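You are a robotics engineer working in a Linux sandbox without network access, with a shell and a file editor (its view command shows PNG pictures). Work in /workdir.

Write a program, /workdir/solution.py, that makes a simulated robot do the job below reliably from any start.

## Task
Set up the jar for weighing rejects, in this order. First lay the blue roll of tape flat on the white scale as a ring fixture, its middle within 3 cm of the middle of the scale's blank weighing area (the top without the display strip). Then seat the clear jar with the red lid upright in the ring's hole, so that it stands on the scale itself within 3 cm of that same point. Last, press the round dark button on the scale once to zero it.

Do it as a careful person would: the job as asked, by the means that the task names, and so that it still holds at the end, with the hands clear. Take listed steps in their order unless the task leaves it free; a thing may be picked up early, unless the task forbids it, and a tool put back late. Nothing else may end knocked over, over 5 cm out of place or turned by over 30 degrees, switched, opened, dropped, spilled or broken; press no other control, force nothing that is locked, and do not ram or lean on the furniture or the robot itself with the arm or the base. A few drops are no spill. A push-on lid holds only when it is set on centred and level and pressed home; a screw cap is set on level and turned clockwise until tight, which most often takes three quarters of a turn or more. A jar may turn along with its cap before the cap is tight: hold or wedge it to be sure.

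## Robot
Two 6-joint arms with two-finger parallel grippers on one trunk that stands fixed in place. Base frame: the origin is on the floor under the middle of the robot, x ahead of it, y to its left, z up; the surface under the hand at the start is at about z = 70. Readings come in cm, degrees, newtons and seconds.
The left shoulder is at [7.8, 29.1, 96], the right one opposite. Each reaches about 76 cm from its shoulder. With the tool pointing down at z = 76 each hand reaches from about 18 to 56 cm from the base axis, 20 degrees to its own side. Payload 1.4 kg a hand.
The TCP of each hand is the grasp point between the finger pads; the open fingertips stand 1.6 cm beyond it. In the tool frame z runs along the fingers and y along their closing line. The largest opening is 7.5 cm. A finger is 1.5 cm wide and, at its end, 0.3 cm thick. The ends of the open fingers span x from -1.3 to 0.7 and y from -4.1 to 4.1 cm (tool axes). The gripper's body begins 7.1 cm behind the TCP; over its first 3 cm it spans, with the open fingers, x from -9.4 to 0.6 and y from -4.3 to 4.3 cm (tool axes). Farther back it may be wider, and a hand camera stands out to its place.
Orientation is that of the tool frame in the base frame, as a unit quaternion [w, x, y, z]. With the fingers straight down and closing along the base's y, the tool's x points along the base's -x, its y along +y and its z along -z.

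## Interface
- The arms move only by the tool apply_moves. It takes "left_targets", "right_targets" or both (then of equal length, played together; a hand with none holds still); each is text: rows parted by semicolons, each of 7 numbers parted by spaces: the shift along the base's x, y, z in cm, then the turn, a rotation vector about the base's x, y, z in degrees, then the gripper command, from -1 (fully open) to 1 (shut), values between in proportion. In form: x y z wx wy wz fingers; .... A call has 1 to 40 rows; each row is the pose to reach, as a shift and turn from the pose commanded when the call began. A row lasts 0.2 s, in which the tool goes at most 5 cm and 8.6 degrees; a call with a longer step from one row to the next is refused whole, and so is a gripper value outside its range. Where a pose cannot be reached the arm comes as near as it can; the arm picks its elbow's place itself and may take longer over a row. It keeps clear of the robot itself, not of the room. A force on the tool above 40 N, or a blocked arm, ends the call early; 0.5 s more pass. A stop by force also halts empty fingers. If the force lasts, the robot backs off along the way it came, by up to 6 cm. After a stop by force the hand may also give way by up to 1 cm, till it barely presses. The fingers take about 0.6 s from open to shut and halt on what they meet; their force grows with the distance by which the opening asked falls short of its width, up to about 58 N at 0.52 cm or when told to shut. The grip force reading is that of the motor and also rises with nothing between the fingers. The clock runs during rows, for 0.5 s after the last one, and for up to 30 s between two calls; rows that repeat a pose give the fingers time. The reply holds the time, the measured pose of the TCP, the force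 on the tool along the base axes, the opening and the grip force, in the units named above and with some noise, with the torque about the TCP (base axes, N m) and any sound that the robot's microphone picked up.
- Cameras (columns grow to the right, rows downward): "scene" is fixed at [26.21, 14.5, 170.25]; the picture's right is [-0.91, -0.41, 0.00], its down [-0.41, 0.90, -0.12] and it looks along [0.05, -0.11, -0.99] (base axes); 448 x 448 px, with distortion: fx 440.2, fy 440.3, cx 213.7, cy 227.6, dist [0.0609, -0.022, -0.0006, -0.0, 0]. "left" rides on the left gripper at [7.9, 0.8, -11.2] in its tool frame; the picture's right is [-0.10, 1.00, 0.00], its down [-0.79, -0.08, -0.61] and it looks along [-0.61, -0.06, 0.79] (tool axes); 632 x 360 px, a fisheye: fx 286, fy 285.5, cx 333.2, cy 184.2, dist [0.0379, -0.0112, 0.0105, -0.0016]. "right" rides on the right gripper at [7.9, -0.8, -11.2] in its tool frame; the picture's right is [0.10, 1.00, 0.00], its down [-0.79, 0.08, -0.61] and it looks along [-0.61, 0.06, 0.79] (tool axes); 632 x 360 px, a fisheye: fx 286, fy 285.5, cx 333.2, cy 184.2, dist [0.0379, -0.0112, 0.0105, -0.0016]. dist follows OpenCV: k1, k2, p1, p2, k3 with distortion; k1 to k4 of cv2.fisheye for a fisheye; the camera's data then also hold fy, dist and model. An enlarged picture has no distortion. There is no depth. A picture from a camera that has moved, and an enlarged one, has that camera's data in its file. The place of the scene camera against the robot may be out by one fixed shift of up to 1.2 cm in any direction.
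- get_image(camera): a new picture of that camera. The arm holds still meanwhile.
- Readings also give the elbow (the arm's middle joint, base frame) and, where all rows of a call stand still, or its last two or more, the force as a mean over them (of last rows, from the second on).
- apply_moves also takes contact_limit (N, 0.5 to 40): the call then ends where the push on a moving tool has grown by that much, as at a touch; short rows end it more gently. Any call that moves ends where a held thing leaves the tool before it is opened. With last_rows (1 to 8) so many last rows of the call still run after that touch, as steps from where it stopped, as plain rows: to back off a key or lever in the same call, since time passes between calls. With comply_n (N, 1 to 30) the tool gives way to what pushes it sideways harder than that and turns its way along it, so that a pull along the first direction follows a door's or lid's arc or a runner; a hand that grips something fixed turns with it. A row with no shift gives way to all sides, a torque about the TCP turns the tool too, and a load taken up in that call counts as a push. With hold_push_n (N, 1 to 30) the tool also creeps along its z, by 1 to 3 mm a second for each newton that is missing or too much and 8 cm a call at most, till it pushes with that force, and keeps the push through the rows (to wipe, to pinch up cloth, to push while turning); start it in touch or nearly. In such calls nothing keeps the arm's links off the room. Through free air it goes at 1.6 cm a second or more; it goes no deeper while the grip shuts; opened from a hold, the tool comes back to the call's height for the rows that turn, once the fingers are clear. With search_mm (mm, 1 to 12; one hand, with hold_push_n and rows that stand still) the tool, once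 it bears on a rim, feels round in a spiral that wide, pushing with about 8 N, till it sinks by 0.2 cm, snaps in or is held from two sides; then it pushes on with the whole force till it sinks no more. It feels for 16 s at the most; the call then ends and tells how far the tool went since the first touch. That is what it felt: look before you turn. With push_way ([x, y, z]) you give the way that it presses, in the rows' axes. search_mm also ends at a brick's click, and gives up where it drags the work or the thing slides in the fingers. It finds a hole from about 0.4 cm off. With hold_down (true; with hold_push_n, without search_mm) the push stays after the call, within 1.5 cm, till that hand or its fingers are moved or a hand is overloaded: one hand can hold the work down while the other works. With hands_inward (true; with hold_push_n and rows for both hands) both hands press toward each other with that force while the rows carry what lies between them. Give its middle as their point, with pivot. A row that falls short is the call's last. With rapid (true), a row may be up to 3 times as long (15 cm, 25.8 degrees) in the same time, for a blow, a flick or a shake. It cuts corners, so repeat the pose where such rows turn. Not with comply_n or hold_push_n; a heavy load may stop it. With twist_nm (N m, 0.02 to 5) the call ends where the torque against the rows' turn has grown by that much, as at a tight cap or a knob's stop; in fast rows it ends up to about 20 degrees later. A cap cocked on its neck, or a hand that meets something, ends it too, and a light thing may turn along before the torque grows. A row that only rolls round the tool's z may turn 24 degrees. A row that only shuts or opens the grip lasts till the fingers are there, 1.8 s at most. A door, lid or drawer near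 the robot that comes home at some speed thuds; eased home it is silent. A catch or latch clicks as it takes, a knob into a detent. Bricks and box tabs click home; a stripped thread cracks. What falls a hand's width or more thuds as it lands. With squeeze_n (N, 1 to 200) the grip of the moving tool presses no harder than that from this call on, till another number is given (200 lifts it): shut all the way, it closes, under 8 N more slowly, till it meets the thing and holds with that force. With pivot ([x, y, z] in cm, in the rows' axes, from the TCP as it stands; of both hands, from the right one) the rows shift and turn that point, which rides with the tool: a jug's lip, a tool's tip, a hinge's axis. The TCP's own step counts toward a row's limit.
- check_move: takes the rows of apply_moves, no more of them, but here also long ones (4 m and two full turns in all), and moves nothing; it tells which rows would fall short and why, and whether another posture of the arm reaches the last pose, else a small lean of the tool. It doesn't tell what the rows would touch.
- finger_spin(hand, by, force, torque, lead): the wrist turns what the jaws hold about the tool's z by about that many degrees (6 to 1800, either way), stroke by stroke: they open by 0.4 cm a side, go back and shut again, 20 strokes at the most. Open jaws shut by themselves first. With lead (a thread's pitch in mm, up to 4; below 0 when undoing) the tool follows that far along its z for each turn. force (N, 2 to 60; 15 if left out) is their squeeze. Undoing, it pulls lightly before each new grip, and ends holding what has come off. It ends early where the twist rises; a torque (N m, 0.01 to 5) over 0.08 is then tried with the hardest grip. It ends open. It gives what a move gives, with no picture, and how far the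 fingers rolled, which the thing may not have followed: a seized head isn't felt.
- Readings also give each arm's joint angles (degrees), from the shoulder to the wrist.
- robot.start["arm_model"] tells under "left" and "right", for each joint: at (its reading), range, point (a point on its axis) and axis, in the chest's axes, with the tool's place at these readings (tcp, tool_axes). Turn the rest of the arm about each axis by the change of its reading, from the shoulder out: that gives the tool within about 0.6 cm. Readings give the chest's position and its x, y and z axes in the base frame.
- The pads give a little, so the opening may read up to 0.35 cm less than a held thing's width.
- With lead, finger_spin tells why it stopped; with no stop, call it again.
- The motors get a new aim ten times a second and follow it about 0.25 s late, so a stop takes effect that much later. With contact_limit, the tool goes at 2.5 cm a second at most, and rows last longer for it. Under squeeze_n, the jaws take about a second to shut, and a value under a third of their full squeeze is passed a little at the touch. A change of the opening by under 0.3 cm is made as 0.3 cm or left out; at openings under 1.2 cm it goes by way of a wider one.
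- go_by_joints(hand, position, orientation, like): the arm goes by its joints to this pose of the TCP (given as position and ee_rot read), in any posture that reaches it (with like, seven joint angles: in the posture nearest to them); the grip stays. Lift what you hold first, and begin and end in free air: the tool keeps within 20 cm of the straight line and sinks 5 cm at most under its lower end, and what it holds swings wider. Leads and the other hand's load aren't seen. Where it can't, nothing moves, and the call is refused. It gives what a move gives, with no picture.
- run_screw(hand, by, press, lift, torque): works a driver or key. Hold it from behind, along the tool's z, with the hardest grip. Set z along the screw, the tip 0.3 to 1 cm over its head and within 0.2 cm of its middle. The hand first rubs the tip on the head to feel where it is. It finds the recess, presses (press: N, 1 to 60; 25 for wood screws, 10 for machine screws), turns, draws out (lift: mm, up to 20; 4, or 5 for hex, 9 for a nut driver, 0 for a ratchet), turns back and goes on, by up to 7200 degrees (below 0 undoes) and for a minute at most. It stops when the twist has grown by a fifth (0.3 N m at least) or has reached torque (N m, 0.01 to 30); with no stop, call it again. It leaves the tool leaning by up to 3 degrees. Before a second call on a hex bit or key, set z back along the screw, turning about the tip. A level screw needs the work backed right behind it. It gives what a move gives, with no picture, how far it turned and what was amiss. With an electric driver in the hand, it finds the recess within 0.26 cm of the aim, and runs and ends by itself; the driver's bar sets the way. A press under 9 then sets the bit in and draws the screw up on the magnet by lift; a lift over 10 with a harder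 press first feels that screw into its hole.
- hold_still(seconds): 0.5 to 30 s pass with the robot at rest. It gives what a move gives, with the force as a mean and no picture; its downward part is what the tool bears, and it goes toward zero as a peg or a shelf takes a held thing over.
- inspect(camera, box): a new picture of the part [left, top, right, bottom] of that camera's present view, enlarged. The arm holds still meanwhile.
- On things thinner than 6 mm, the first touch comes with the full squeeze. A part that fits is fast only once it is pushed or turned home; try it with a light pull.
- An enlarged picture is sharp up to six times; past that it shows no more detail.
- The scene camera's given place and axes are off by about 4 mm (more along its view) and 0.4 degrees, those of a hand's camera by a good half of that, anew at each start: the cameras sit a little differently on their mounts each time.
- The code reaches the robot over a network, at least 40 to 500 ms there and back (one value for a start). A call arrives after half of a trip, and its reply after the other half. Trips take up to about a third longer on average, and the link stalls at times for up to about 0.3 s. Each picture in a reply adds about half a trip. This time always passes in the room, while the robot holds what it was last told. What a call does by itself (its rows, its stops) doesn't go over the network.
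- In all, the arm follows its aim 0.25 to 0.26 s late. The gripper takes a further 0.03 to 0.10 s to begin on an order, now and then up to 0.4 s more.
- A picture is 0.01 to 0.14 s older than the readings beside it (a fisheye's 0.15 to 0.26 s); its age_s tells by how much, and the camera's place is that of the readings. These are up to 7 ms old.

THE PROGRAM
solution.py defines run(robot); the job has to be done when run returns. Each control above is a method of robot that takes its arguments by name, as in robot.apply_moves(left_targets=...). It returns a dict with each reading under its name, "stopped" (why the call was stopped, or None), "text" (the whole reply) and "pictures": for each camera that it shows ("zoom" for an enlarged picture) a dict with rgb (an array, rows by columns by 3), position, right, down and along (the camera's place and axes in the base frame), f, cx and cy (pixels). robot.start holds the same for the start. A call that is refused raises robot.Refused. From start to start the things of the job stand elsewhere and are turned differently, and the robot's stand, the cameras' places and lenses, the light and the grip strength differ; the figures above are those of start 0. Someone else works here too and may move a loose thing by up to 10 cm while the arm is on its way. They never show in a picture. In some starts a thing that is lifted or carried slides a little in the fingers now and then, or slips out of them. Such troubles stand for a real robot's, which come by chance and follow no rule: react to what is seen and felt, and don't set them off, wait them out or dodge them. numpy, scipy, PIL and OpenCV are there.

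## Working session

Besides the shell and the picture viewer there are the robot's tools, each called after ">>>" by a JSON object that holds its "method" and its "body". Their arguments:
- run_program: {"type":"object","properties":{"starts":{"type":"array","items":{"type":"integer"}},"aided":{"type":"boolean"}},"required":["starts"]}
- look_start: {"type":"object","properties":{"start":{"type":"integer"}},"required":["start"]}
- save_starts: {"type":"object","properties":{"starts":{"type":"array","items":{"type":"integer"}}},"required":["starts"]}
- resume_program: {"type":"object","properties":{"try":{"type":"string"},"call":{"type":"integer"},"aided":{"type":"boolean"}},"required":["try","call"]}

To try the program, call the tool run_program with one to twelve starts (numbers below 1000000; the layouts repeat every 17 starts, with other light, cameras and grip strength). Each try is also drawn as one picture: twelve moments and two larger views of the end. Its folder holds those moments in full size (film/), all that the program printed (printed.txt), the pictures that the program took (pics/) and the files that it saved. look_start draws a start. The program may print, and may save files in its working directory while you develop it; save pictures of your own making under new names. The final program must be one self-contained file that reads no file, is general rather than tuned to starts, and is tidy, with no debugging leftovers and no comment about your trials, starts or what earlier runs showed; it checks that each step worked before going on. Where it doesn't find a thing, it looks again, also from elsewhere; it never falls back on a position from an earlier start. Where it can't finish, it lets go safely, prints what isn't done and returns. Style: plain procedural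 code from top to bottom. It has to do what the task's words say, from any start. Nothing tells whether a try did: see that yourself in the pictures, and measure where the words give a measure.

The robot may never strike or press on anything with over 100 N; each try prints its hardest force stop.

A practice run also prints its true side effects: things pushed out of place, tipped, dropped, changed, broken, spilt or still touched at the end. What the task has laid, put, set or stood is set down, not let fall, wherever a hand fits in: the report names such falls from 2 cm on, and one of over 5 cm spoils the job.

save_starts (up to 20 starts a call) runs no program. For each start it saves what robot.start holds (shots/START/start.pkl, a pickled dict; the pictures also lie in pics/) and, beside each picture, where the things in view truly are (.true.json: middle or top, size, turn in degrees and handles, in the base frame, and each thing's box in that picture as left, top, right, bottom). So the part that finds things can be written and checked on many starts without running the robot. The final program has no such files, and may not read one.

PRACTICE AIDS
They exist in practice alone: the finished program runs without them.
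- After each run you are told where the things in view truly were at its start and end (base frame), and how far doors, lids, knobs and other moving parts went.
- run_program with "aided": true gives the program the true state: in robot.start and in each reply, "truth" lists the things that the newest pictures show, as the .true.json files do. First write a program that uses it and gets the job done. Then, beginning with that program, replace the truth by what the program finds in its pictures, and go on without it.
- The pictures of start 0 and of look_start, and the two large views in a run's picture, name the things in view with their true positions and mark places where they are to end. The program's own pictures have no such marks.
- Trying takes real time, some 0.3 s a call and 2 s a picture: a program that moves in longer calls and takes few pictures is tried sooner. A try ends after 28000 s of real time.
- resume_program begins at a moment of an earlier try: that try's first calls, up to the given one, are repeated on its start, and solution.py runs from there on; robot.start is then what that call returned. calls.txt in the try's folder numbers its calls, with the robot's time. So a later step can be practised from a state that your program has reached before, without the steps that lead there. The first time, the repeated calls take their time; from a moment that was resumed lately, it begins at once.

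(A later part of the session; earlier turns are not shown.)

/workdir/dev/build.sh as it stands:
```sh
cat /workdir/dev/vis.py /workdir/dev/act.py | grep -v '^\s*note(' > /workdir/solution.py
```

```bash
cd /workdir && sh dev/build.sh && awk 'length>120' solution.py; python -c "import solution" && echo imports; grep -nE "note\(|truth|pickle|open\(|print\(" solution.py; python -m pyflakes solution.py 2>&1 | head; python - <<'E'
import ast,re
src=open('/workdir/solution.py').read(); tree=ast.parse(src)
names=[]
for n in tree.body:
    if isinstance(n,ast.FunctionDef): names.append(n.name)
    elif isinstance(n,ast.Assign):
        for t in n.targets: names+= [x.id for x in ast.walk(t) if isinstance(x,ast.Name)]
print('unused:',[n for n in names if len(re.findall(r'\b'+n+r'\b',src))<2])
for f in tree.body:
    if isinstance(f,ast.FunctionDef):
        st={x.id for x in ast.walk(f) if isinstance(x,ast.Name) and isinstance(x.ctx,ast.Store)}|{a.arg for a in f.args.args}
        ld={x.id for x in ast.walk(f) if isinstance(x,ast.Name) and isinstance(x.ctx,ast.Load)}
        if st-ld-{'_'}: print(f.name,st-ld-{'_'})
print(len(src.splitlines()))
E
cp solution.py dev/final_b.py; diff dev/final_a.py solution.py | grep -c '^[<>]'
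```

```text
imports
1066:    print(f"Stopped, as {trouble}. Not done: {', '.join(undone) or 'the last check'}." if trouble else "Done.")
python3.13: No module named pyflakes
unused: ['run']
1066
82
```

>>> {"method": "run_program", "body": {"starts": [210,211,212,213,214,215,216,217,218,219,220,221]}}

```text
start 210: the program ran to its end; ended at 110 s after 108 calls; force stops 0; side effects: none; picture: runs/034_start210/film.png
truly, at the start (base frame, cm): masking tape middle [36.8, -25.7, 71.2], turned -102.0 degrees; kitchen scale pan top [41.8, 2.0, 71.8], turned -90.0 degrees; reject jar middle [34.8, 17.0, 74.4], turned 143.0 degrees; kitchen scale tare button middle [31.4, -3.5, 71.9], slid to -0.0 (shut 0.0, open 0.2); jar lid middle [34.8, 17.0, 78.4], turned 143.0 degrees; kitchen scale middle [40.0, 2.0, 70.9], turned -90.0 degrees; rubber stamp middle [58.0, 22.0, 73.4], turned -95.0 degrees; desk lamp middle [62.5, 31.6, 92.8], turned 20.0 degrees; green parts tray middle [61.5, -31.0, 71.7], turned 84.0 degrees
truly, at the end (base frame, cm): masking tape middle [41.9, 2.2, 73.0], turned -91.0 degrees; kitchen scale pan top [41.8, 2.0, 71.8], turned -90.0 degrees; reject jar middle [41.5, 2.3, 76.2], turned 142.0 degrees; kitchen scale tare button middle [31.4, -3.5, 71.9], slid to -0.0 (shut 0.0, open 0.2); desk lamp middle [62.5, 31.6, 92.8], turned 20.0 degrees; jar lid middle [41.5, 2.3, 80.2], turned 142.0 degrees; rubber stamp middle [58.0, 22.0, 73.4], turned -95.0 degrees; green parts tray middle [61.5, -31.0, 71.7], turned 84.0 degrees; kitchen scale middle [40.0, 2.0, 70.9], turned -90.0 degrees; desk lamp switch middle [64.4, 39.9, 72.2], slid to -0.0 (shut 0.0, open 0.2); white parts tray middle [60.5, -50.0,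 71.5], turned 93.0 degrees
truly, parts that move: kitchen scale tare button slides from 0 (shut) to 2 (open) mm: -0 at the start, -0 to 2 on the way, -0 at the end; desk lamp switch slides from 0 (shut) to 2 (open) mm: -0 at the start, -0 to -0 on the way, -0 at the end; cord lock button slides from 0 (shut) to 3 (open) mm: -0 at the start, -0 to -0 on the way, -0 at the end
Done.

start 211: the program ran to its end; ended at 145 s after 103 calls; force stops 0; side effects: none; picture: runs/034_start211/film.png
truly, at the start (base frame, cm): masking tape middle [32.3, -19.2, 71.2], turned -111.0 degrees; kitchen scale pan top [41.8, 2.0, 71.8], turned -90.0 degrees; reject jar middle [39.7, 16.5, 74.4], turned 105.0 degrees; kitchen scale tare button middle [31.4, -3.5, 71.9], slid to -0.0 (shut 0.0, open 0.2); jar lid middle [39.7, 16.5, 78.4], turned 105.0 degrees; kitchen scale middle [40.0, 2.0, 70.9], turned -90.0 degrees; green parts tray middle [61.5, -31.0, 71.7], turned 84.0 degrees; rubber stamp middle [58.0, 22.0, 73.4], turned -95.0 degrees; desk lamp middle [62.5, 31.6, 92.8], turned 20.0 degrees; finished cord lock middle [70.8, -19.9, 70.8], turned -167.0 degrees; finished cord lock middle [70.7, -16.0, 70.8], turned 109.0 degrees; finished cord lock middle [70.9, -12.2, 70.8], turned -132.0 degrees; blue parts tray middle [73.0, -16.0, 71.7], turned 94.0 degrees; finished cord lock middle [75.0, -19.7, 70.8], turned 20.0 degrees
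truly, at the end (base frame, cm): masking tape middle [41.8, 2.1, 73.0], turned -96.0 degrees; kitchen scale pan top [41.8, 2.0, 71.8], turned -90.0 degrees; reject jar middle [41.8, 2.0, 76.2], turned 90.0 degrees; kitchen scale tare button middle [31.4, -3.5, 71.9], slid to -0.0 (shut 0.0, open 0.2); desk lamp middle [62.5, 31.6, 92.8], turned 20.0 degrees; jar lid middle [41.8, 2.0, 80.2], turned 90.0 degrees; rubber stamp middle [58.0, 22.0, 73.4], turned -95.0 degrees; green parts tray middle [61.5, -31.0, 71.7], turned 84.0 degrees; kitchen scale middle [40.0, 2.0, 70.9], turned -90.0 degrees; desk lamp switch middle [64.4, 39.9, 72.2], slid to -0.0 (shut 0.0, open 0.2); white parts tray middle [60.5, -50.0, 71.5], turned 93.0 degrees
truly, parts that move: kitchen scale tare button slides from 0 (shut) to 2 (open) mm: -0 at the start, -0 to 2 on the way, -0 at the end; desk lamp switch slides from 0 (shut) to 2 (open) mm: -0 at the start, -0 to -0 on the way, -0 at the end; cord lock button slides from 0 (shut) to 3 (open) mm: -0 at the start, -0 to -0 on the way, -0 at the end
Done.

start 212: the program ran to its end; ended at 139 s after 104 calls; force stops 0; side effects: none; picture: runs/034_start212/film.png
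truly, at the start (base frame, cm): masking tape middle [35.4, -17.0, 71.2], turned -87.0 degrees; kitchen scale pan top [41.8, 7.0, 71.8], turned -90.0 degrees; reject jar middle [36.7, 26.2, 74.4], turned -6.0 degrees; kitchen scale tare button middle [31.4, 1.5, 71.9], slid to -0.0 (shut 0.0, open 0.2); jar lid middle [36.7, 26.2, 78.4], turned -6.0 degrees; kitchen scale middle [40.0, 7.0, 70.9], turned -90.0 degrees; green parts tray middle [61.5, -26.0, 71.7], turned 84.0 degrees; rubber stamp middle [58.0, 27.0, 73.4], turned -95.0 degrees; cord lock button middle [70.1, -11.2, 70.8], slid to -0.0 (shut 0.0, open 0.3); finished cord lock middle [70.9, -7.2, 70.8], turned -132.0 degrees; finished cord lock middle [70.7, -11.0, 70.8], turned 109.0 degrees; desk lamp middle [62.5, 36.6, 92.8], turned 20.0 degrees; cord lock button middle [71.3, -7.7, 70.8], slid to -0.0 (shut 0.0, open 0.3); finished cord lock middle [70.8, -14.9, 70.8], turned -167.0 degrees
truly, at the end (base frame, cm): masking tape middle [41.9, 8.0, 73.0], turned -105.0 degrees; kitchen scale pan top [41.8, 7.0, 71.8], turned -90.0 degrees; reject jar middle [41.5, 8.0, 76.2], turned -39.0 degrees; kitchen scale tare button middle [31.4, 1.5, 71.9], slid to -0.0 (shut 0.0, open 0.2); jar lid middle [41.5, 8.0, 80.2], turned -39.0 degrees; desk lamp middle [62.5, 36.6, 92.8], turned 20.0 degrees; rubber stamp middle [58.0, 27.0, 73.4], turned -95.0 degrees; kitchen scale middle [40.0, 7.0, 70.9], turned -90.0 degrees; green parts tray middle [61.5, -26.0, 71.7], turned 84.0 degrees; white parts tray middle [60.5, -45.0, 71.5], turned 93.0 degrees; desk lamp switch middle [64.4, 44.9, 72.2], slid to -0.0 (shut 0.0, open 0.2)
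truly, parts that move: kitchen scale tare button slides from 0 (shut) to 2 (open) mm: -0 at the start, -0 to 2 on the way, -0 at the end; cord lock button slides from 0 (shut) to 3 (open) mm: -0 at the start, -0 to -0 on the way, -0 at the end; desk lamp switch slides from 0 (shut) to 2 (open) mm: -0 at the start, -0 to -0 on the way, -0 at the end
Done.

start 213: the program ran to its end; ended at 131 s after 120 calls; force stops 0; side effects: none; picture: runs/034_start213/film.png
truly, at the start (base frame, cm): masking tape middle [35.1, -26.8, 71.2], turned -96.0 degrees; kitchen scale pan top [46.8, 7.0, 71.8], turned -90.0 degrees; reject jar middle [34.8, 36.5, 74.4], turned -115.0 degrees; kitchen scale tare button middle [36.4, 1.5, 71.9], slid to -0.0 (shut 0.0, open 0.2); jar lid middle [34.8, 36.5, 78.4], turned -115.0 degrees; kitchen scale middle [45.0, 7.0, 70.9], turned -90.0 degrees; rubber stamp middle [63.0, 27.0, 73.4], turned -95.0 degrees; desk lamp middle [67.5, 36.6, 92.8], turned 20.0 degrees
truly, at the end (base frame, cm): masking tape middle [46.9, 7.4, 73.0], turned -63.0 degrees; kitchen scale pan top [46.8, 7.0, 71.8], turned -90.0 degrees; reject jar middle [46.9, 7.2, 76.2], turned -160.0 degrees; kitchen scale tare button middle [36.4, 1.5, 71.9], slid to -0.0 (shut 0.0, open 0.2); jar lid middle [46.9, 7.2, 80.2], turned -160.0 degrees; kitchen scale middle [45.0, 7.0, 70.9], turned -90.0 degrees; desk lamp middle [67.5, 36.6, 92.8], turned 20.0 degrees; rubber stamp middle [63.0, 27.0, 73.4], turned -95.0 degrees; green parts tray middle [66.5, -26.0, 71.7], turned 84.0 degrees; white parts tray middle [65.5, -45.0, 71.5], turned 93.0 degrees
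truly, parts that move: kitchen scale tare button slides from 0 (shut) to 2 (open) mm: -0 at the start, -0 to 2 on the way, -0 at the end; cord lock button slides from 0 (shut) to 3 (open) mm: -0 at the start, -0 to -0 on the way, -0 at the end; desk lamp switch slides from 0 (shut) to 2 (open) mm: -0 at the start, -0 to -0 on the way, -0 at the end
Done.

start 214: the program ran to its end; ended at 135 s after 110 calls; force stops 0; side effects: none; picture: runs/034_start214/film.png
truly, at the start (base frame, cm): masking tape middle [37.1, -16.9, 71.2], turned 134.0 degrees; kitchen scale pan top [46.8, 2.0, 71.8], turned -90.0 degrees; reject jar middle [40.7, 31.6, 74.4], turned -15.0 degrees; kitchen scale tare button middle [36.4, -3.5, 71.9], slid to -0.0 (shut 0.0, open 0.2); jar lid middle [40.7, 31.6, 78.4], turned -15.0 degrees; kitchen scale middle [45.0, 2.0, 70.9], turned -90.0 degrees; rubber stamp middle [63.0, 22.0, 73.4], turned -95.0 degrees; desk lamp middle [67.5, 31.6, 92.8], turned 20.0 degrees
truly, at the end (base frame, cm): masking tape middle [47.2, 2.3, 73.0], turned 149.0 degrees; kitchen scale pan top [46.8, 2.0, 71.8], turned -90.0 degrees; reject jar middle [47.2, 2.0, 76.2], turned -46.0 degrees; kitchen scale tare button middle [36.4, -3.5, 71.9], slid to -0.0 (shut 0.0, open 0.2); jar lid middle [47.2, 2.0, 80.2], turned -46.0 degrees; desk lamp middle [67.5, 31.6, 92.8], turned 20.0 degrees; rubber stamp middle [63.0, 22.0, 73.4], turned -95.0 degrees; kitchen scale middle [45.0, 2.0, 70.9], turned -90.0 degrees; green parts tray middle [66.5, -31.0, 71.7], turned 84.0 degrees
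truly, parts that move: kitchen scale tare button slides from 0 (shut) to 2 (open) mm: -0 at the start, -0 to 2 on the way, -0 at the end; cord lock button slides from 0 (shut) to 3 (open) mm: -0 at the start, -0 to -0 on the way, -0 at the end; desk lamp switch slides from 0 (shut) to 2 (open) mm: -0 at the start, -0 to -0 on the way, -0 at the end
Done.

start 215: the program ran to its end; ended at 136 s after 115 calls; force stops 0; side effects: none; picture: runs/034_start215/film.png
truly, at the start (base frame, cm): masking tape middle [39.1, -35.3, 71.2], turned -3.0 degrees; kitchen scale pan top [36.8, -3.0, 71.8], turned -90.0 degrees; reject jar middle [35.2, 15.1, 74.4], turned 133.0 degrees; kitchen scale tare button middle [26.4, -8.5, 71.9], slid to -0.0 (shut 0.0, open 0.2); jar lid middle [35.2, 15.1, 78.4], turned 133.0 degrees; kitchen scale middle [35.0, -3.0, 70.9], turned -90.0 degrees; rubber stamp middle [53.0, 17.0, 73.4], turned -95.0 degrees; desk lamp middle [57.5, 26.6, 92.8], turned 20.0 degrees; white parts tray middle [55.5, -55.0, 71.5], turned 93.0 degrees
truly, at the end (base frame, cm): masking tape middle [36.6, -2.8, 73.0], turned 29.0 degrees; kitchen scale pan top [36.8, -3.0, 71.8], turned -90.0 degrees; reject jar middle [36.4, -2.8, 76.2], turned 118.0 degrees; kitchen scale tare button middle [26.4, -8.5, 71.9], slid to -0.0 (shut 0.0, open 0.2); desk lamp middle [57.5, 26.6, 92.8], turned 20.0 degrees; jar lid middle [36.4, -2.8, 80.2], turned 118.0 degrees; rubber stamp middle [53.0, 17.0, 73.4], turned -95.0 degrees; green parts tray middle [56.5, -36.0, 71.7], turned 84.0 degrees; desk lamp switch middle [59.4, 34.9, 72.2], slid to -0.0 (shut 0.0, open 0.2); kitchen scale middle [35.0, -3.0, 70.9], turned -90.0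 degrees; white parts tray middle [55.5, -55.0, 71.5], turned 93.0 degrees; finished cord lock middle [65.8, -24.9, 70.8], turned -167.0 degrees; finished cord lock middle [65.7, -21.0, 70.8], turned 109.0 degrees
truly, parts that move: kitchen scale tare button slides from 0 (shut) to 2 (open) mm: -0 at the start, -0 to 2 on the way, -0 at the end; desk lamp switch slides from 0 (shut) to 2 (open) mm: -0 at the start, -0 to -0 on the way, -0 at the end; cord lock button slides from 0 (shut) to 3 (open) mm: -0 at the start, -0 to -0 on the way, -0 at the end
Done.

start 216: the program ran to its end; ended at 163 s after 119 calls; force stops 0; side effects: none; picture: runs/034_start216/film.png
truly, at the start (base frame, cm): masking tape middle [47.2, -27.7, 71.2], turned 170.0 degrees; kitchen scale pan top [41.8, 2.0, 71.8], turned -90.0 degrees; reject jar middle [35.4, 34.2, 74.4], turned -4.0 degrees; kitchen scale tare button middle [31.4, -3.5, 71.9], slid to -0.0 (shut 0.0, open 0.2); jar lid middle [35.4, 34.2, 78.4], turned -4.0 degrees; kitchen scale middle [40.0, 2.0, 70.9], turned -90.0 degrees; green parts tray middle [61.5, -31.0, 71.7], turned 84.0 degrees; rubber stamp middle [58.0, 22.0, 73.4], turned -95.0 degrees; cord lock button middle [70.1, -16.2, 70.8], slid to -0.0 (shut 0.0, open 0.3); desk lamp middle [62.5, 31.6, 92.8], turned 20.0 degrees; finished cord lock middle [70.7, -16.0, 70.8], turned 109.0 degrees; finished cord lock middle [70.8, -19.9, 70.8], turned -167.0 degrees; cord lock button middle [71.0, -20.5, 70.8], slid to -0.0 (shut 0.0, open 0.3); finished cord lock middle [70.9, -12.2, 70.8], turned -132.0 degrees; cord lock button middle [71.3, -12.7, 70.8], slid to -0.0 (shut 0.0, open 0.3); blue parts tray middle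 [73.0, -16.0, 71.7], turned 94.0 degrees
truly, at the end (base frame, cm): masking tape middle [41.9, 2.2, 73.0], turned -158.0 degrees; kitchen scale pan top [41.8, 2.0, 71.8], turned -90.0 degrees; reject jar middle [41.9, 2.3, 76.2], turned -60.0 degrees; kitchen scale tare button middle [31.4, -3.5, 71.9], slid to -0.0 (shut 0.0, open 0.2); desk lamp middle [62.5, 31.6, 92.8], turned 20.0 degrees; jar lid middle [41.9, 2.3, 80.2], turned -60.0 degrees; rubber stamp middle [58.0, 22.0, 73.4], turned -95.0 degrees; green parts tray middle [61.5, -31.0, 71.7], turned 84.0 degrees; kitchen scale middle [40.0, 2.0, 70.9], turned -90.0 degrees; desk lamp switch middle [64.4, 39.9, 72.2], slid to -0.0 (shut 0.0, open 0.2); white parts tray middle [60.5, -50.0, 71.5], turned 93.0 degrees
truly, parts that move: kitchen scale tare button slides from 0 (shut) to 2 (open) mm: -0 at the start, -0 to 2 on the way, -0 at the end; cord lock button slides from 0 (shut) to 3 (open) mm: -0 at the start, -0 to -0 on the way, -0 at the end; desk lamp switch slides from 0 (shut) to 2 (open) mm: -0 at the start, -0 to -0 on the way, -0 at the end
Done.

start 217: the program ran to its end; ended at 138 s after 132 calls; force stops 0; side effects: none; picture: runs/034_start217/film.png
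truly, at the start (base frame, cm): masking tape middle [45.8, -17.5, 71.2], turned 90.0 degrees; kitchen scale pan top [41.8, 7.0, 71.8], turned -90.0 degrees; reject jar middle [39.1, 40.5, 74.4], turned 157.0 degrees; kitchen scale tare button middle [31.4, 1.5, 71.9], slid to -0.0 (shut 0.0, open 0.2); kitchen scale middle [40.0, 7.0, 70.9], turned -90.0 degrees; jar lid middle [39.1, 40.5, 78.4], turned 157.0 degrees; rubber stamp middle [58.0, 27.0, 73.4], turned -95.0 degrees; white parts tray middle [60.5, -45.0, 71.5], turned 93.0 degrees; desk lamp middle [62.5, 36.6, 92.8], turned 20.0 degrees; green parts tray middle [61.5, -26.0, 71.7], turned 84.0 degrees
truly, at the end (base frame, cm): masking tape middle [41.7, 6.8, 73.0], turned 68.0 degrees; kitchen scale pan top [41.8, 7.0, 71.8], turned -90.0 degrees; reject jar middle [41.8, 6.5, 76.2], turned 112.0 degrees; kitchen scale tare button middle [31.4, 1.5, 71.9], slid to -0.0 (shut 0.0, open 0.2); jar lid middle [41.8, 6.5, 80.2], turned 112.0 degrees; desk lamp middle [62.5, 36.6, 92.8], turned 20.0 degrees; kitchen scale middle [40.0, 7.0, 70.9], turned -90.0 degrees; rubber stamp middle [58.0, 27.0, 73.4], turned -95.0 degrees; green parts tray middle [61.5, -26.0, 71.7], turned 84.0 degrees; white parts tray middle [60.5, -45.0, 71.5], turned 93.0 degrees; desk lamp switch middle [64.4, 45.0, 72.2], slid to -0.0 (shut 0.0, open 0.2)
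truly, parts that move: kitchen scale tare button slides from 0 (shut) to 2 (open) mm: -0 at the start, -0 to 2 on the way, -0 at the end; desk lamp switch slides from 0 (shut) to 2 (open) mm: -0 at the start, -0 to -0 on the way, -0 at the end
Done.

start 218: the program ran to its end; ended at 118 s after 108 calls; force stops 0; side effects: none; picture: runs/034_start218/film.png
truly, at the start (base frame, cm): masking tape middle [39.2, -24.5, 71.2], turned 127.0 degrees; kitchen scale pan top [41.8, 7.0, 71.8], turned -90.0 degrees; reject jar middle [43.2, 35.2, 74.4], turned 100.0 degrees; kitchen scale tare button middle [31.4, 1.5, 71.9], slid to -0.0 (shut 0.0, open 0.2); kitchen scale middle [40.0, 7.0, 70.9], turned -90.0 degrees; jar lid middle [43.2, 35.2, 78.4], turned 100.0 degrees; green parts tray middle [61.5, -26.0, 71.7], turned 84.0 degrees; cord lock button middle [70.1, -11.2, 70.8], slid to -0.0 (shut 0.0, open 0.3); finished cord lock middle [70.8, -14.9, 70.8], turned -167.0 degrees; finished cord lock middle [70.7, -11.0, 70.8], turned 109.0 degrees; cord lock button middle [71.0, -15.5, 70.8], slid to -0.0 (shut 0.0, open 0.3); finished cord lock middle [70.9, -7.2, 70.8], turned -132.0 degrees; cord lock button middle [71.3, -7.7, 70.8], slid to -0.0 (shut 0.0, open 0.3); rubber stamp middle [58.0, 27.0, 73.4], turned -95.0 degrees; blue parts tray middle [73.0, -11.0, 71.7], turned 94.0 degrees; cord lock button middle [74.8, -14.1, 70.8], slid to -0.0 (shut 0.0, open 0.3)
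truly, at the end (base frame, cm): masking tape middle [41.8, 7.2, 73.0], turned -157.0 degrees; kitchen scale pan top [41.8, 7.0, 71.8], turned -90.0 degrees; reject jar middle [41.8, 7.1, 76.2], turned 70.0 degrees; kitchen scale tare button middle [31.4, 1.5, 71.9], slid to -0.0 (shut 0.0, open 0.2); jar lid middle [41.8, 7.1, 80.2], turned 70.0 degrees; desk lamp middle [62.5, 36.6, 92.8], turned 20.0 degrees; rubber stamp middle [58.0, 27.0, 73.4], turned -95.0 degrees; kitchen scale middle [40.0, 7.0, 70.9], turned -90.0 degrees; green parts tray middle [61.5, -26.0, 71.7], turned 84.0 degrees; white parts tray middle [60.5, -45.0, 71.5], turned 93.0 degrees; desk lamp switch middle [64.4, 44.9, 72.2], slid to -0.0 (shut 0.0, open 0.2)
truly, parts that move: kitchen scale tare button slides from 0 (shut) to 2 (open) mm: -0 at the start, -0 to 2 on the way, -0 at the end; cord lock button slides from 0 (shut) to 3 (open) mm: -0 at the start, -0 to -0 on the way, -0 at the end; desk lamp switch slides from 0 (shut) to 2 (open) mm: -0 at the start, -0 to -0 on the way, -0 at the end
Done.

start 219: the program ran to its end; ended at 145 s after 111 calls; force stops 0; side effects: none; picture: runs/034_start219/film.png
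truly, at the start (base frame, cm): masking tape middle [31.0, -30.3, 71.2], turned -98.0 degrees; kitchen scale pan top [41.8, -3.0, 71.8], turned -90.0 degrees; reject jar middle [27.1, 22.2, 74.4], turned 151.0 degrees; kitchen scale tare button middle [31.4, -8.5, 71.9], slid to -0.0 (shut 0.0, open 0.2); jar lid middle [27.1, 22.2, 78.4], turned 151.0 degrees; kitchen scale middle [40.0, -3.0, 70.9], turned -90.0 degrees; rubber stamp middle [58.0, 17.0, 73.4], turned -95.0 degrees; green parts tray middle [61.5, -36.0, 71.7], turned 84.0 degrees; desk lamp middle [62.5, 26.6, 92.8], turned 20.0 degrees; cord lock button middle [70.1, -21.2, 70.8], slid to -0.0 (shut 0.0, open 0.3); finished cord lock middle [70.8, -24.9, 70.8], turned -167.0 degrees; finished cord lock middle [70.7, -21.0, 70.8], turned 109.0 degrees; finished cord lock middle [70.9, -17.2, 70.8], turned -132.0 degrees; blue parts tray middle [73.0, -21.0, 71.7], turned 94.0 degrees; white parts tray middle [60.5, -55.0, 71.5], turned 93.0 degrees; cord lock button middle [74.8, -24.1, 70.8], slid to -0.0 (shut 0.0, open 0.3)
truly, at the end (base frame, cm): masking tape middle [41.9, -2.7, 73.0], turned -66.0 degrees; kitchen scale pan top [41.8, -3.0, 71.8], turned -90.0 degrees; reject jar middle [41.8, -3.0, 76.2], turned 165.0 degrees; kitchen scale tare button middle [31.4, -8.5, 71.9], slid to -0.0 (shut 0.0, open 0.2); desk lamp middle [62.5, 26.6, 92.8], turned 20.0 degrees; jar lid middle [41.8, -3.0, 80.2], turned 165.0 degrees; rubber stamp middle [58.0, 17.0, 73.4], turned -95.0 degrees; kitchen scale middle [40.0, -3.0, 70.9], turned -90.0 degrees; green parts tray middle [61.5, -36.0, 71.7], turned 84.0 degrees; desk lamp switch middle [64.4, 34.9, 72.2], slid to -0.0 (shut 0.0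, open 0.2); white parts tray middle [60.5, -55.0, 71.5], turned 93.0 degrees
truly, parts that move: kitchen scale tare button slides from 0 (shut) to 2 (open) mm: -0 at the start, -0 to 2 on the way, -0 at the end; cord lock button slides from 0 (shut) to 3 (open) mm: -0 at the start, -0 to -0 on the way, -0 at the end; desk lamp switch slides from 0 (shut) to 2 (open) mm: -0 at the start, -0 to -0 on the way, -0 at the end
Done.

start 220: the program ran to its end; ended at 236 s after 230 calls; force stops 1, the hardest at 43 N; side effects: none; picture: runs/034_start220/film.png
truly, at the start (base frame, cm): masking tape middle [32.2, -29.0, 71.2], turned -48.0 degrees; kitchen scale pan top [41.8, 2.0, 71.8], turned -90.0 degrees; reject jar middle [31.8, 18.5, 74.4], turned -78.0 degrees; kitchen scale tare button middle [31.4, -3.5, 71.9], slid to -0.0 (shut 0.0, open 0.2); jar lid middle [31.8, 18.5, 78.4], turned -78.0 degrees; kitchen scale middle [40.0, 2.0, 70.9], turned -90.0 degrees; rubber stamp middle [58.0, 22.0, 73.4], turned -95.0 degrees; desk lamp middle [62.5, 31.6, 92.8], turned 20.0 degrees
truly, at the end (base frame, cm): masking tape middle [41.8, 2.4, 73.0], turned 11.0 degrees; kitchen scale pan top [41.8, 2.0, 71.8], turned -90.0 degrees; reject jar middle [42.0, 2.3, 76.2], turned -30.0 degrees; kitchen scale tare button middle [31.4, -3.5, 71.9], slid to -0.0 (shut 0.0, open 0.2); desk lamp middle [62.5, 31.6, 92.8], turned 20.0 degrees; jar lid middle [42.0, 2.3, 80.2], turned -30.0 degrees; rubber stamp middle [58.0, 22.0, 73.4], turned -95.0 degrees; green parts tray middle [61.5, -31.0, 71.7], turned 84.0 degrees; kitchen scale middle [40.0, 2.0, 70.9], turned -90.0 degrees; desk lamp switch middle [64.4, 40.0, 72.2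], slid to -0.0 (shut 0.0, open 0.2); white parts tray middle [60.5, -50.0, 71.5], turned 93.0 degrees
truly, parts that move: kitchen scale tare button slides from 0 (shut) to 2 (open) mm: -0 at the start, -0 to 2 on the way, -0 at the end; desk lamp switch slides from 0 (shut) to 2 (open) mm: -0 at the start, -0 to -0 on the way, -0 at the end; cord lock button slides from 0 (shut) to 3 (open) mm: -0 at the start, -0 to -0 on the way, -0 at the end
Done.

start 221: the program ran to its end; ended at 217 s after 169 calls; force stops 0; side effects: none; picture: runs/034_start221/film.png
truly, at the start (base frame, cm): masking tape middle [35.5, -23.3, 71.2], turned 160.0 degrees; kitchen scale pan top [46.8, 2.0, 71.8], turned -90.0 degrees; reject jar middle [45.7, 36.7, 74.4], turned -119.0 degrees; kitchen scale tare button middle [36.4, -3.5, 71.9], slid to -0.0 (shut 0.0, open 0.2); jar lid middle [45.7, 36.7, 78.4], turned -119.0 degrees; kitchen scale middle [45.0, 2.0, 70.9], turned -90.0 degrees; rubber stamp middle [63.0, 22.0, 73.4], turned -95.0 degrees
truly, at the end (base frame, cm): masking tape middle [46.6, 2.3, 73.0], turned 157.0 degrees; kitchen scale pan top [46.8, 2.0, 71.8], turned -90.0 degrees; reject jar middle [46.9, 2.2, 76.2], turned -165.0 degrees; kitchen scale tare button middle [36.4, -3.5, 71.9], slid to -0.0 (shut 0.0, open 0.2); jar lid middle [46.9, 2.2, 80.2], turned -165.0 degrees; desk lamp middle [67.5, 31.6, 92.8], turned 20.0 degrees; rubber stamp middle [63.0, 22.0, 73.4], turned -95.0 degrees; kitchen scale middle [45.0, 2.0, 70.9], turned -90.0 degrees; green parts tray middle [66.5, -31.0, 71.7], turned 84.0 degrees
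truly, parts that move: kitchen scale tare button slides from 0 (shut) to 2 (open) mm: -0 at the start, -0 to 1.9 on the way, -0 at the end; cord lock button slides from 0 (shut) to 3 (open) mm: -0 at the start, -0 to -0 on the way, -0 at the end; desk lamp switch slides from 0 (shut) to 2 (open) mm: -0 at the start, -0 to -0 on the way, -0 at the end
Done.
```

View /workdir/runs/034_start220/film.png

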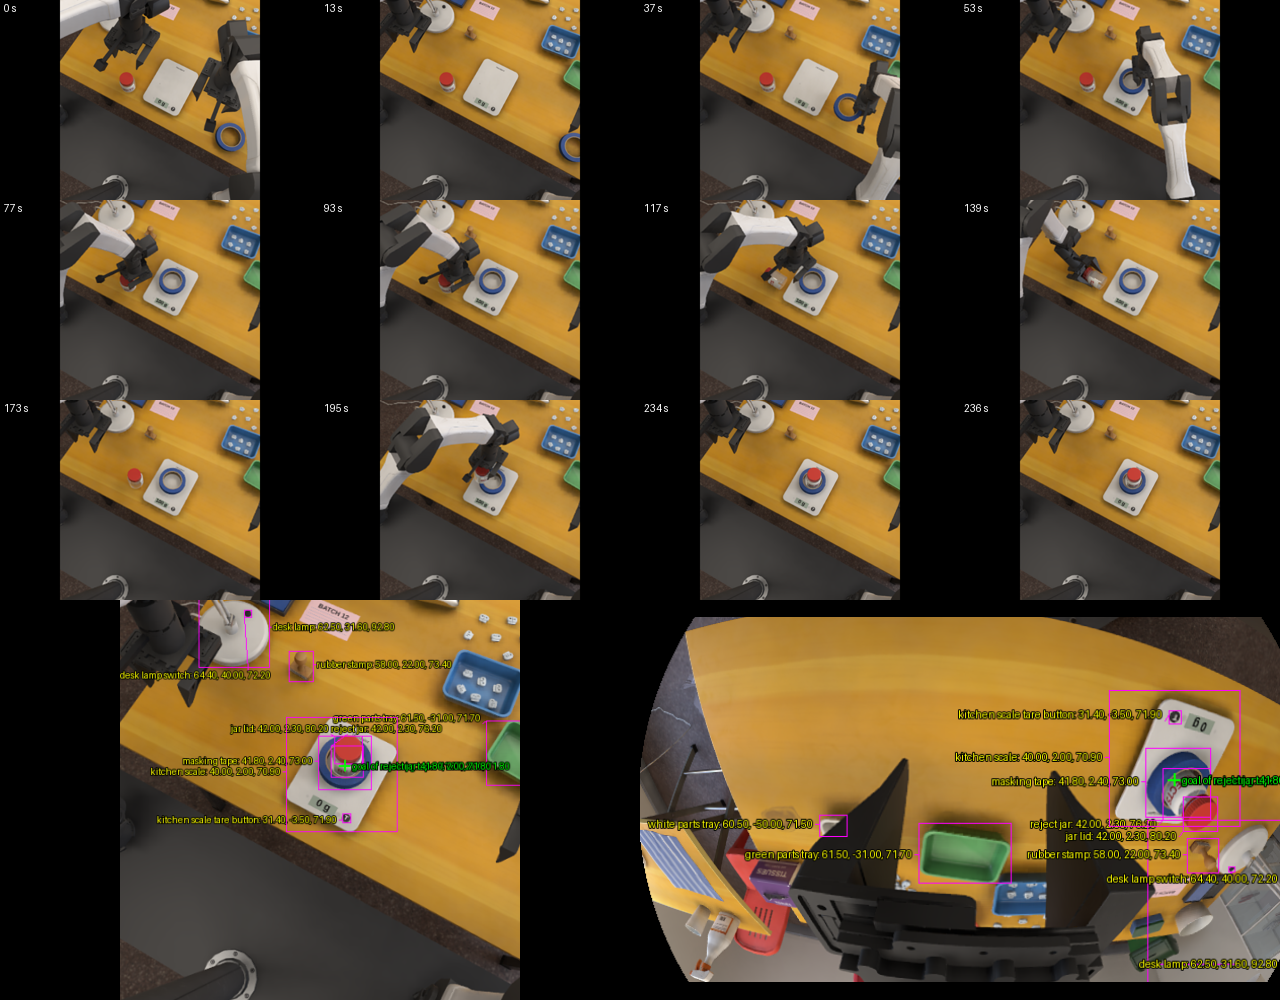

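View /workdir/runs/034_start221/film.png

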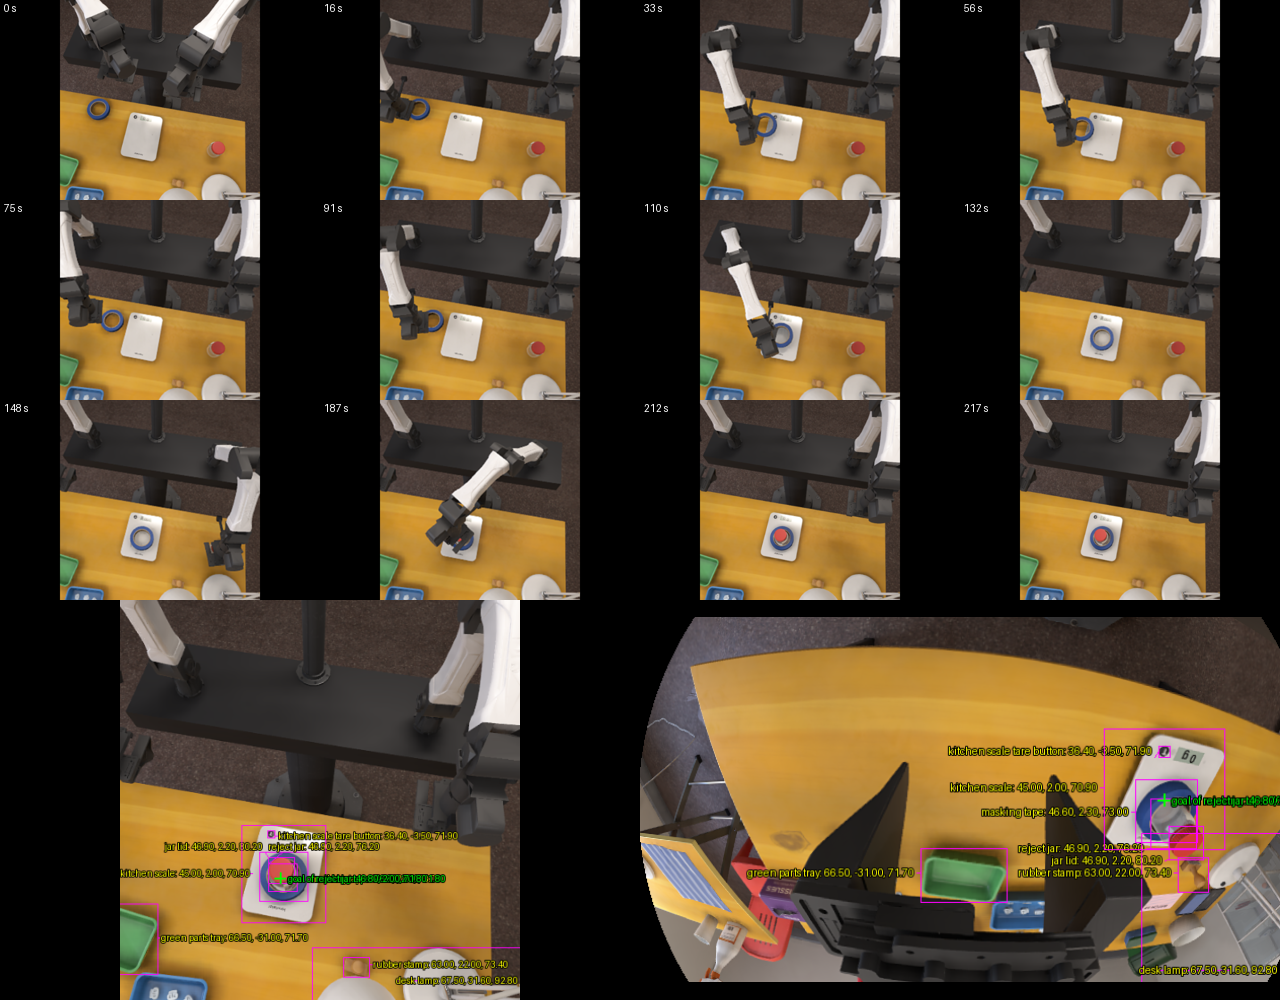

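```bash
cd /workdir && ls runs/034_start220 runs/034_start220/pics | head -30; ls runs/034_start220/pics | grep png | tr '\n' ' '; echo; grep -v -E "^[0-9]+ [0-9.]+ s (apply_moves|get_image)$" runs/034_start220/calls.txt | head; awk '{printf "%s:%s%s ", $1,$2,($4=="get_image"?"i":"")}' runs/034_start220/calls.txt
```

```text
runs/034_start220:
calls.txt
film
film.png
pics
printed.txt
solution.py

runs/034_start220/pics:
000_left.json
000_left.png
000_right.json
000_right.png
000_scene.json
000_scene.png
003_scene.json
003_scene.png
004_left.json
004_left.png
005_right.json
005_right.png
007_right.json
007_right.png
009_right.json
009_right.png
012_right.json
012_right.png
015_scene.json
015_scene.png
016_left.json
000_left.png 000_right.png 000_scene.png 003_scene.png 004_left.png 005_right.png 007_right.png 009_right.png 012_right.png 015_scene.png 016_left.png 017_right.png 019_right.png 022_right.png 024_right.png 030_right.png 032_right.png 034_right.png 037_right.png 039_right.png 041_right.png 044_right.png 046_right.png 048_right.png 051_right.png 053_right.png 054_right.png 056_right.png 067_scene.png 068_left.png 069_right.png 071_left.png 073_left.png 076_left.png 082_left.png 084_left.png 085_left.png 112_scene.png 113_left.png 114_right.png 116_left.png 118_left.png 121_left.png 127_left.png 129_left.png 131_left.png 138_scene.png 139_left.png 140_right.png 143_left.png 145_left.png 147_left.png 153_left.png 155_left.png 157_left.png 160_left.png 162_left.png 164_left.png 166_left.png 168_left.png 171_left.png 173_left.png 175_left.png 188_scene.png 189_left.png 190_right.png 192_left.png 194_left.png 196_left.png 202_left.png 204_left.png 206_left.png 208_left.png 211_left.png 213_left.png 214_left.png 216_left.png 232_scene.png 233_left.png 234_right.png 236_left.png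 238_left.png 240_left.png 250_scene.png 251_left.png 252_right.png 253_scene.png 254_zoom.png 255_scene.png 256_left.png 257_right.png 
227 235.2 s inspect
1:1.8 2:3.5 3:3.6i 4:4.0i 5:4.3i 6:6.8 7:6.8i 8:8.4 9:8.4i 10:9.6 11:9.6i 12:11.7 13:13.1 14:13.1i 15:13.5i 16:13.9i 17:16.8 18:16.8i 19:18.6 20:18.6i 21:19.8 22:19.9i 23:21.0 24:22.4 25:23.5 26:26.1 27:26.1i 28:27.7 29:27.8i 30:29.6 31:29.7i 32:31.5 33:31.5i 34:33.3 35:33.4i 36:35.2 37:35.3i 38:37.1 39:37.1i 40:39.0 41:39.0i 42:40.8 43:40.9i 44:42.7 45:42.7i 46:44.6 47:44.6i 48:44.7i 49:45.8 50:45.9i 51:46.9 52:48.1 53:49.0 54:50.0 55:51.9 56:53.1 57:55.0 58:57.6 59:57.6i 60:58.0i 61:58.2i 62:60.9 63:61.0i 64:62.4 65:62.4i 66:63.6 67:63.7i 68:64.8 69:66.8 70:68.6 71:70.9 72:71.0i 73:72.6 74:72.6i 75:72.7i 76:73.7 77:74.6 78:75.6 79:76.5 80:77.5 81:78.7 82:80.2 83:81.2 84:82.1 85:83.1 86:84.0 87:85.0 88:86.0 89:86.9 90:87.9 91:88.8 92:89.8 93:90.5 94:92.1 95:93.3 96:95.4 97:97.2 98:97.2i 99:97.5i 100:97.8i 101:100.3 102:100.4i 103:101.8 104:101.9i 105:103.1 106:103.1i 107:104.3 108:106.2 109:108.0 110:110.4 111:110.4i 112:111.8 113:111.8i 114:113.8 115:113.9i 116:115.4 117:117.0 118:118.1 119:119.3 120:121.3 121:121.4i 122:121.9i 123:122.4i 124:130.8 125:130.8i 126:132.4 127:132.4i 128:133.7 129:133.8i 130:135.3 131:137.2 132:139.0 133:141.3 134:141.4i 135:143.2 136:143.2i 137:145.0 138:145.1i 139:146.9 140:146.9i 141:148.7 142:148.8i 143:150.6 144:150.6i 145:152.2 146:152.2i 147:153.8 148:153.9i 149:155.5 150:155.5i 151:157.1 152:157.2i 153:158.1 154:158.2i 155:159.2 156:160.1 157:161.1 158:162.0 159:163.2 160:164.1 161:165.5 162:166.7 163:168.6 164:172.8 165:172.8i 166:173.1i 167:173.4i 168:177.6 169:177.6i 170:179.0 171:179.1i 172:180.4 173:180.4i 174:181.7 175:183.7 176:185.4 177:187.6 178:187.6i 179:189.3 180:189.3i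 181:191.3 182:191.3i 183:193.1 184:193.2i 185:194.9 186:195.0i 187:196.8 188:196.8i 189:196.9i 190:198.0 191:198.1i 192:199.2 193:200.2 194:201.1 195:202.1 196:203.2 197:204.4 198:205.5 199:206.7 200:207.6 201:208.6 202:210.2 203:211.3 204:213.1 205:215.6 206:215.7i 207:215.9i 208:216.2i 209:219.9 210:220.0i 211:221.5 212:221.5i 213:222.6 214:222.7i 215:223.8 216:224.8 217:225.7 218:227.3 219:228.2 220:230.0 221:231.2 222:233.9 223:233.9i 224:234.3i 225:234.5i 226:235.1i 227:235.2 228:235.2i 229:235.6i 230:235.9i 
```

```bash
cd /workdir && cat dev/vis.py dev/act.py dev/wrap.py > solution.py && python -c "import solution" && echo ok
```

```text
ok
```

>>> {"method": "run_program", "body": {"starts": [220,221], "aided": true}}

```text
start 220: the program ran to its end; ended at 219 s after 205 calls; force stops 0; side effects: none; picture: runs/035_start220/film.png
truly, at the start (base frame, cm): masking tape middle [32.2, -29.0, 71.2], turned -48.0 degrees; kitchen scale pan top [41.8, 2.0, 71.8], turned -90.0 degrees; reject jar middle [31.8, 18.5, 74.4], turned -78.0 degrees; kitchen scale tare button middle [31.4, -3.5, 71.9], slid to -0.0 (shut 0.0, open 0.2); jar lid middle [31.8, 18.5, 78.4], turned -78.0 degrees; kitchen scale middle [40.0, 2.0, 70.9], turned -90.0 degrees; rubber stamp middle [58.0, 22.0, 73.4], turned -95.0 degrees; desk lamp middle [62.5, 31.6, 92.8], turned 20.0 degrees
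truly, at the end (base frame, cm): masking tape middle [42.0, 2.4, 73.0], turned -1.0 degrees; kitchen scale pan top [41.8, 2.0, 71.8], turned -90.0 degrees; reject jar middle [42.2, 2.3, 76.2], turned -16.0 degrees; kitchen scale tare button middle [31.4, -3.5, 71.9], slid to -0.0 (shut 0.0, open 0.2); desk lamp middle [63.7, 30.6, 92.8], turned 29.0 degrees; jar lid middle [42.2, 2.3, 80.2], turned -16.0 degrees; rubber stamp middle [58.0, 22.0, 73.4], turned -95.0 degrees; green parts tray middle [61.5, -31.0, 71.7], turned 84.0 degrees; kitchen scale middle [40.0, 2.0, 70.9], turned -90.0 degrees; desk lamp switch middle [64.2, 39.3, 72.2], slid to -0.0 (shut 0.0, open 0.2); white parts tray middle [60.5, -50.0, 71.5], turned 93.0 degrees
truly, parts that move: kitchen scale tare button slides from 0 (shut) to 2 (open) mm: -0 at the start, -0 to 2 on the way, -0 at the end; desk lamp switch slides from 0 (shut) to 2 (open) mm: -0 at the start, -0 to -0 on the way, -0 at the end; cord lock button slides from 0 (shut) to 3 (open) mm: -0 at the start, -0 to -0 on the way, -0 at the end

start 221: the program ran to its end; ended at 148 s after 114 calls; force stops 0; side effects: none; picture: runs/035_start221/film.png
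truly, at the start (base frame, cm): masking tape middle [35.5, -23.3, 71.2], turned 160.0 degrees; kitchen scale pan top [46.8, 2.0, 71.8], turned -90.0 degrees; reject jar middle [45.7, 36.7, 74.4], turned -119.0 degrees; kitchen scale tare button middle [36.4, -3.5, 71.9], slid to -0.0 (shut 0.0, open 0.2); jar lid middle [45.7, 36.7, 78.4], turned -119.0 degrees; kitchen scale middle [45.0, 2.0, 70.9], turned -90.0 degrees; rubber stamp middle [63.0, 22.0, 73.4], turned -95.0 degrees
truly, at the end (base frame, cm): masking tape middle [46.9, 2.1, 73.0], turned 158.0 degrees; kitchen scale pan top [46.8, 2.0, 71.8], turned -90.0 degrees; reject jar middle [47.3, 2.0, 76.2], turned -164.0 degrees; kitchen scale tare button middle [36.4, -3.5, 71.9], slid to -0.0 (shut 0.0, open 0.2); jar lid middle [47.3, 2.0, 80.2], turned -164.0 degrees; desk lamp middle [67.5, 31.6, 92.8], turned 20.0 degrees; rubber stamp middle [63.0, 22.0, 73.4], turned -95.0 degrees; kitchen scale middle [45.0, 2.0, 70.9], turned -90.0 degrees; green parts tray middle [66.5, -31.0, 71.7], turned 84.0 degrees
truly, parts that move: kitchen scale tare button slides from 0 (shut) to 2 (open) mm: -0 at the start, -0 to 2 on the way, -0 at the end; cord lock button slides from 0 (shut) to 3 (open) mm: -0 at the start, -0 to -0 on the way, -0 at the end; desk lamp switch slides from 0 (shut) to 2 (open) mm: -0 at the start, -0 to -0 on the way, -0 at the end
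```

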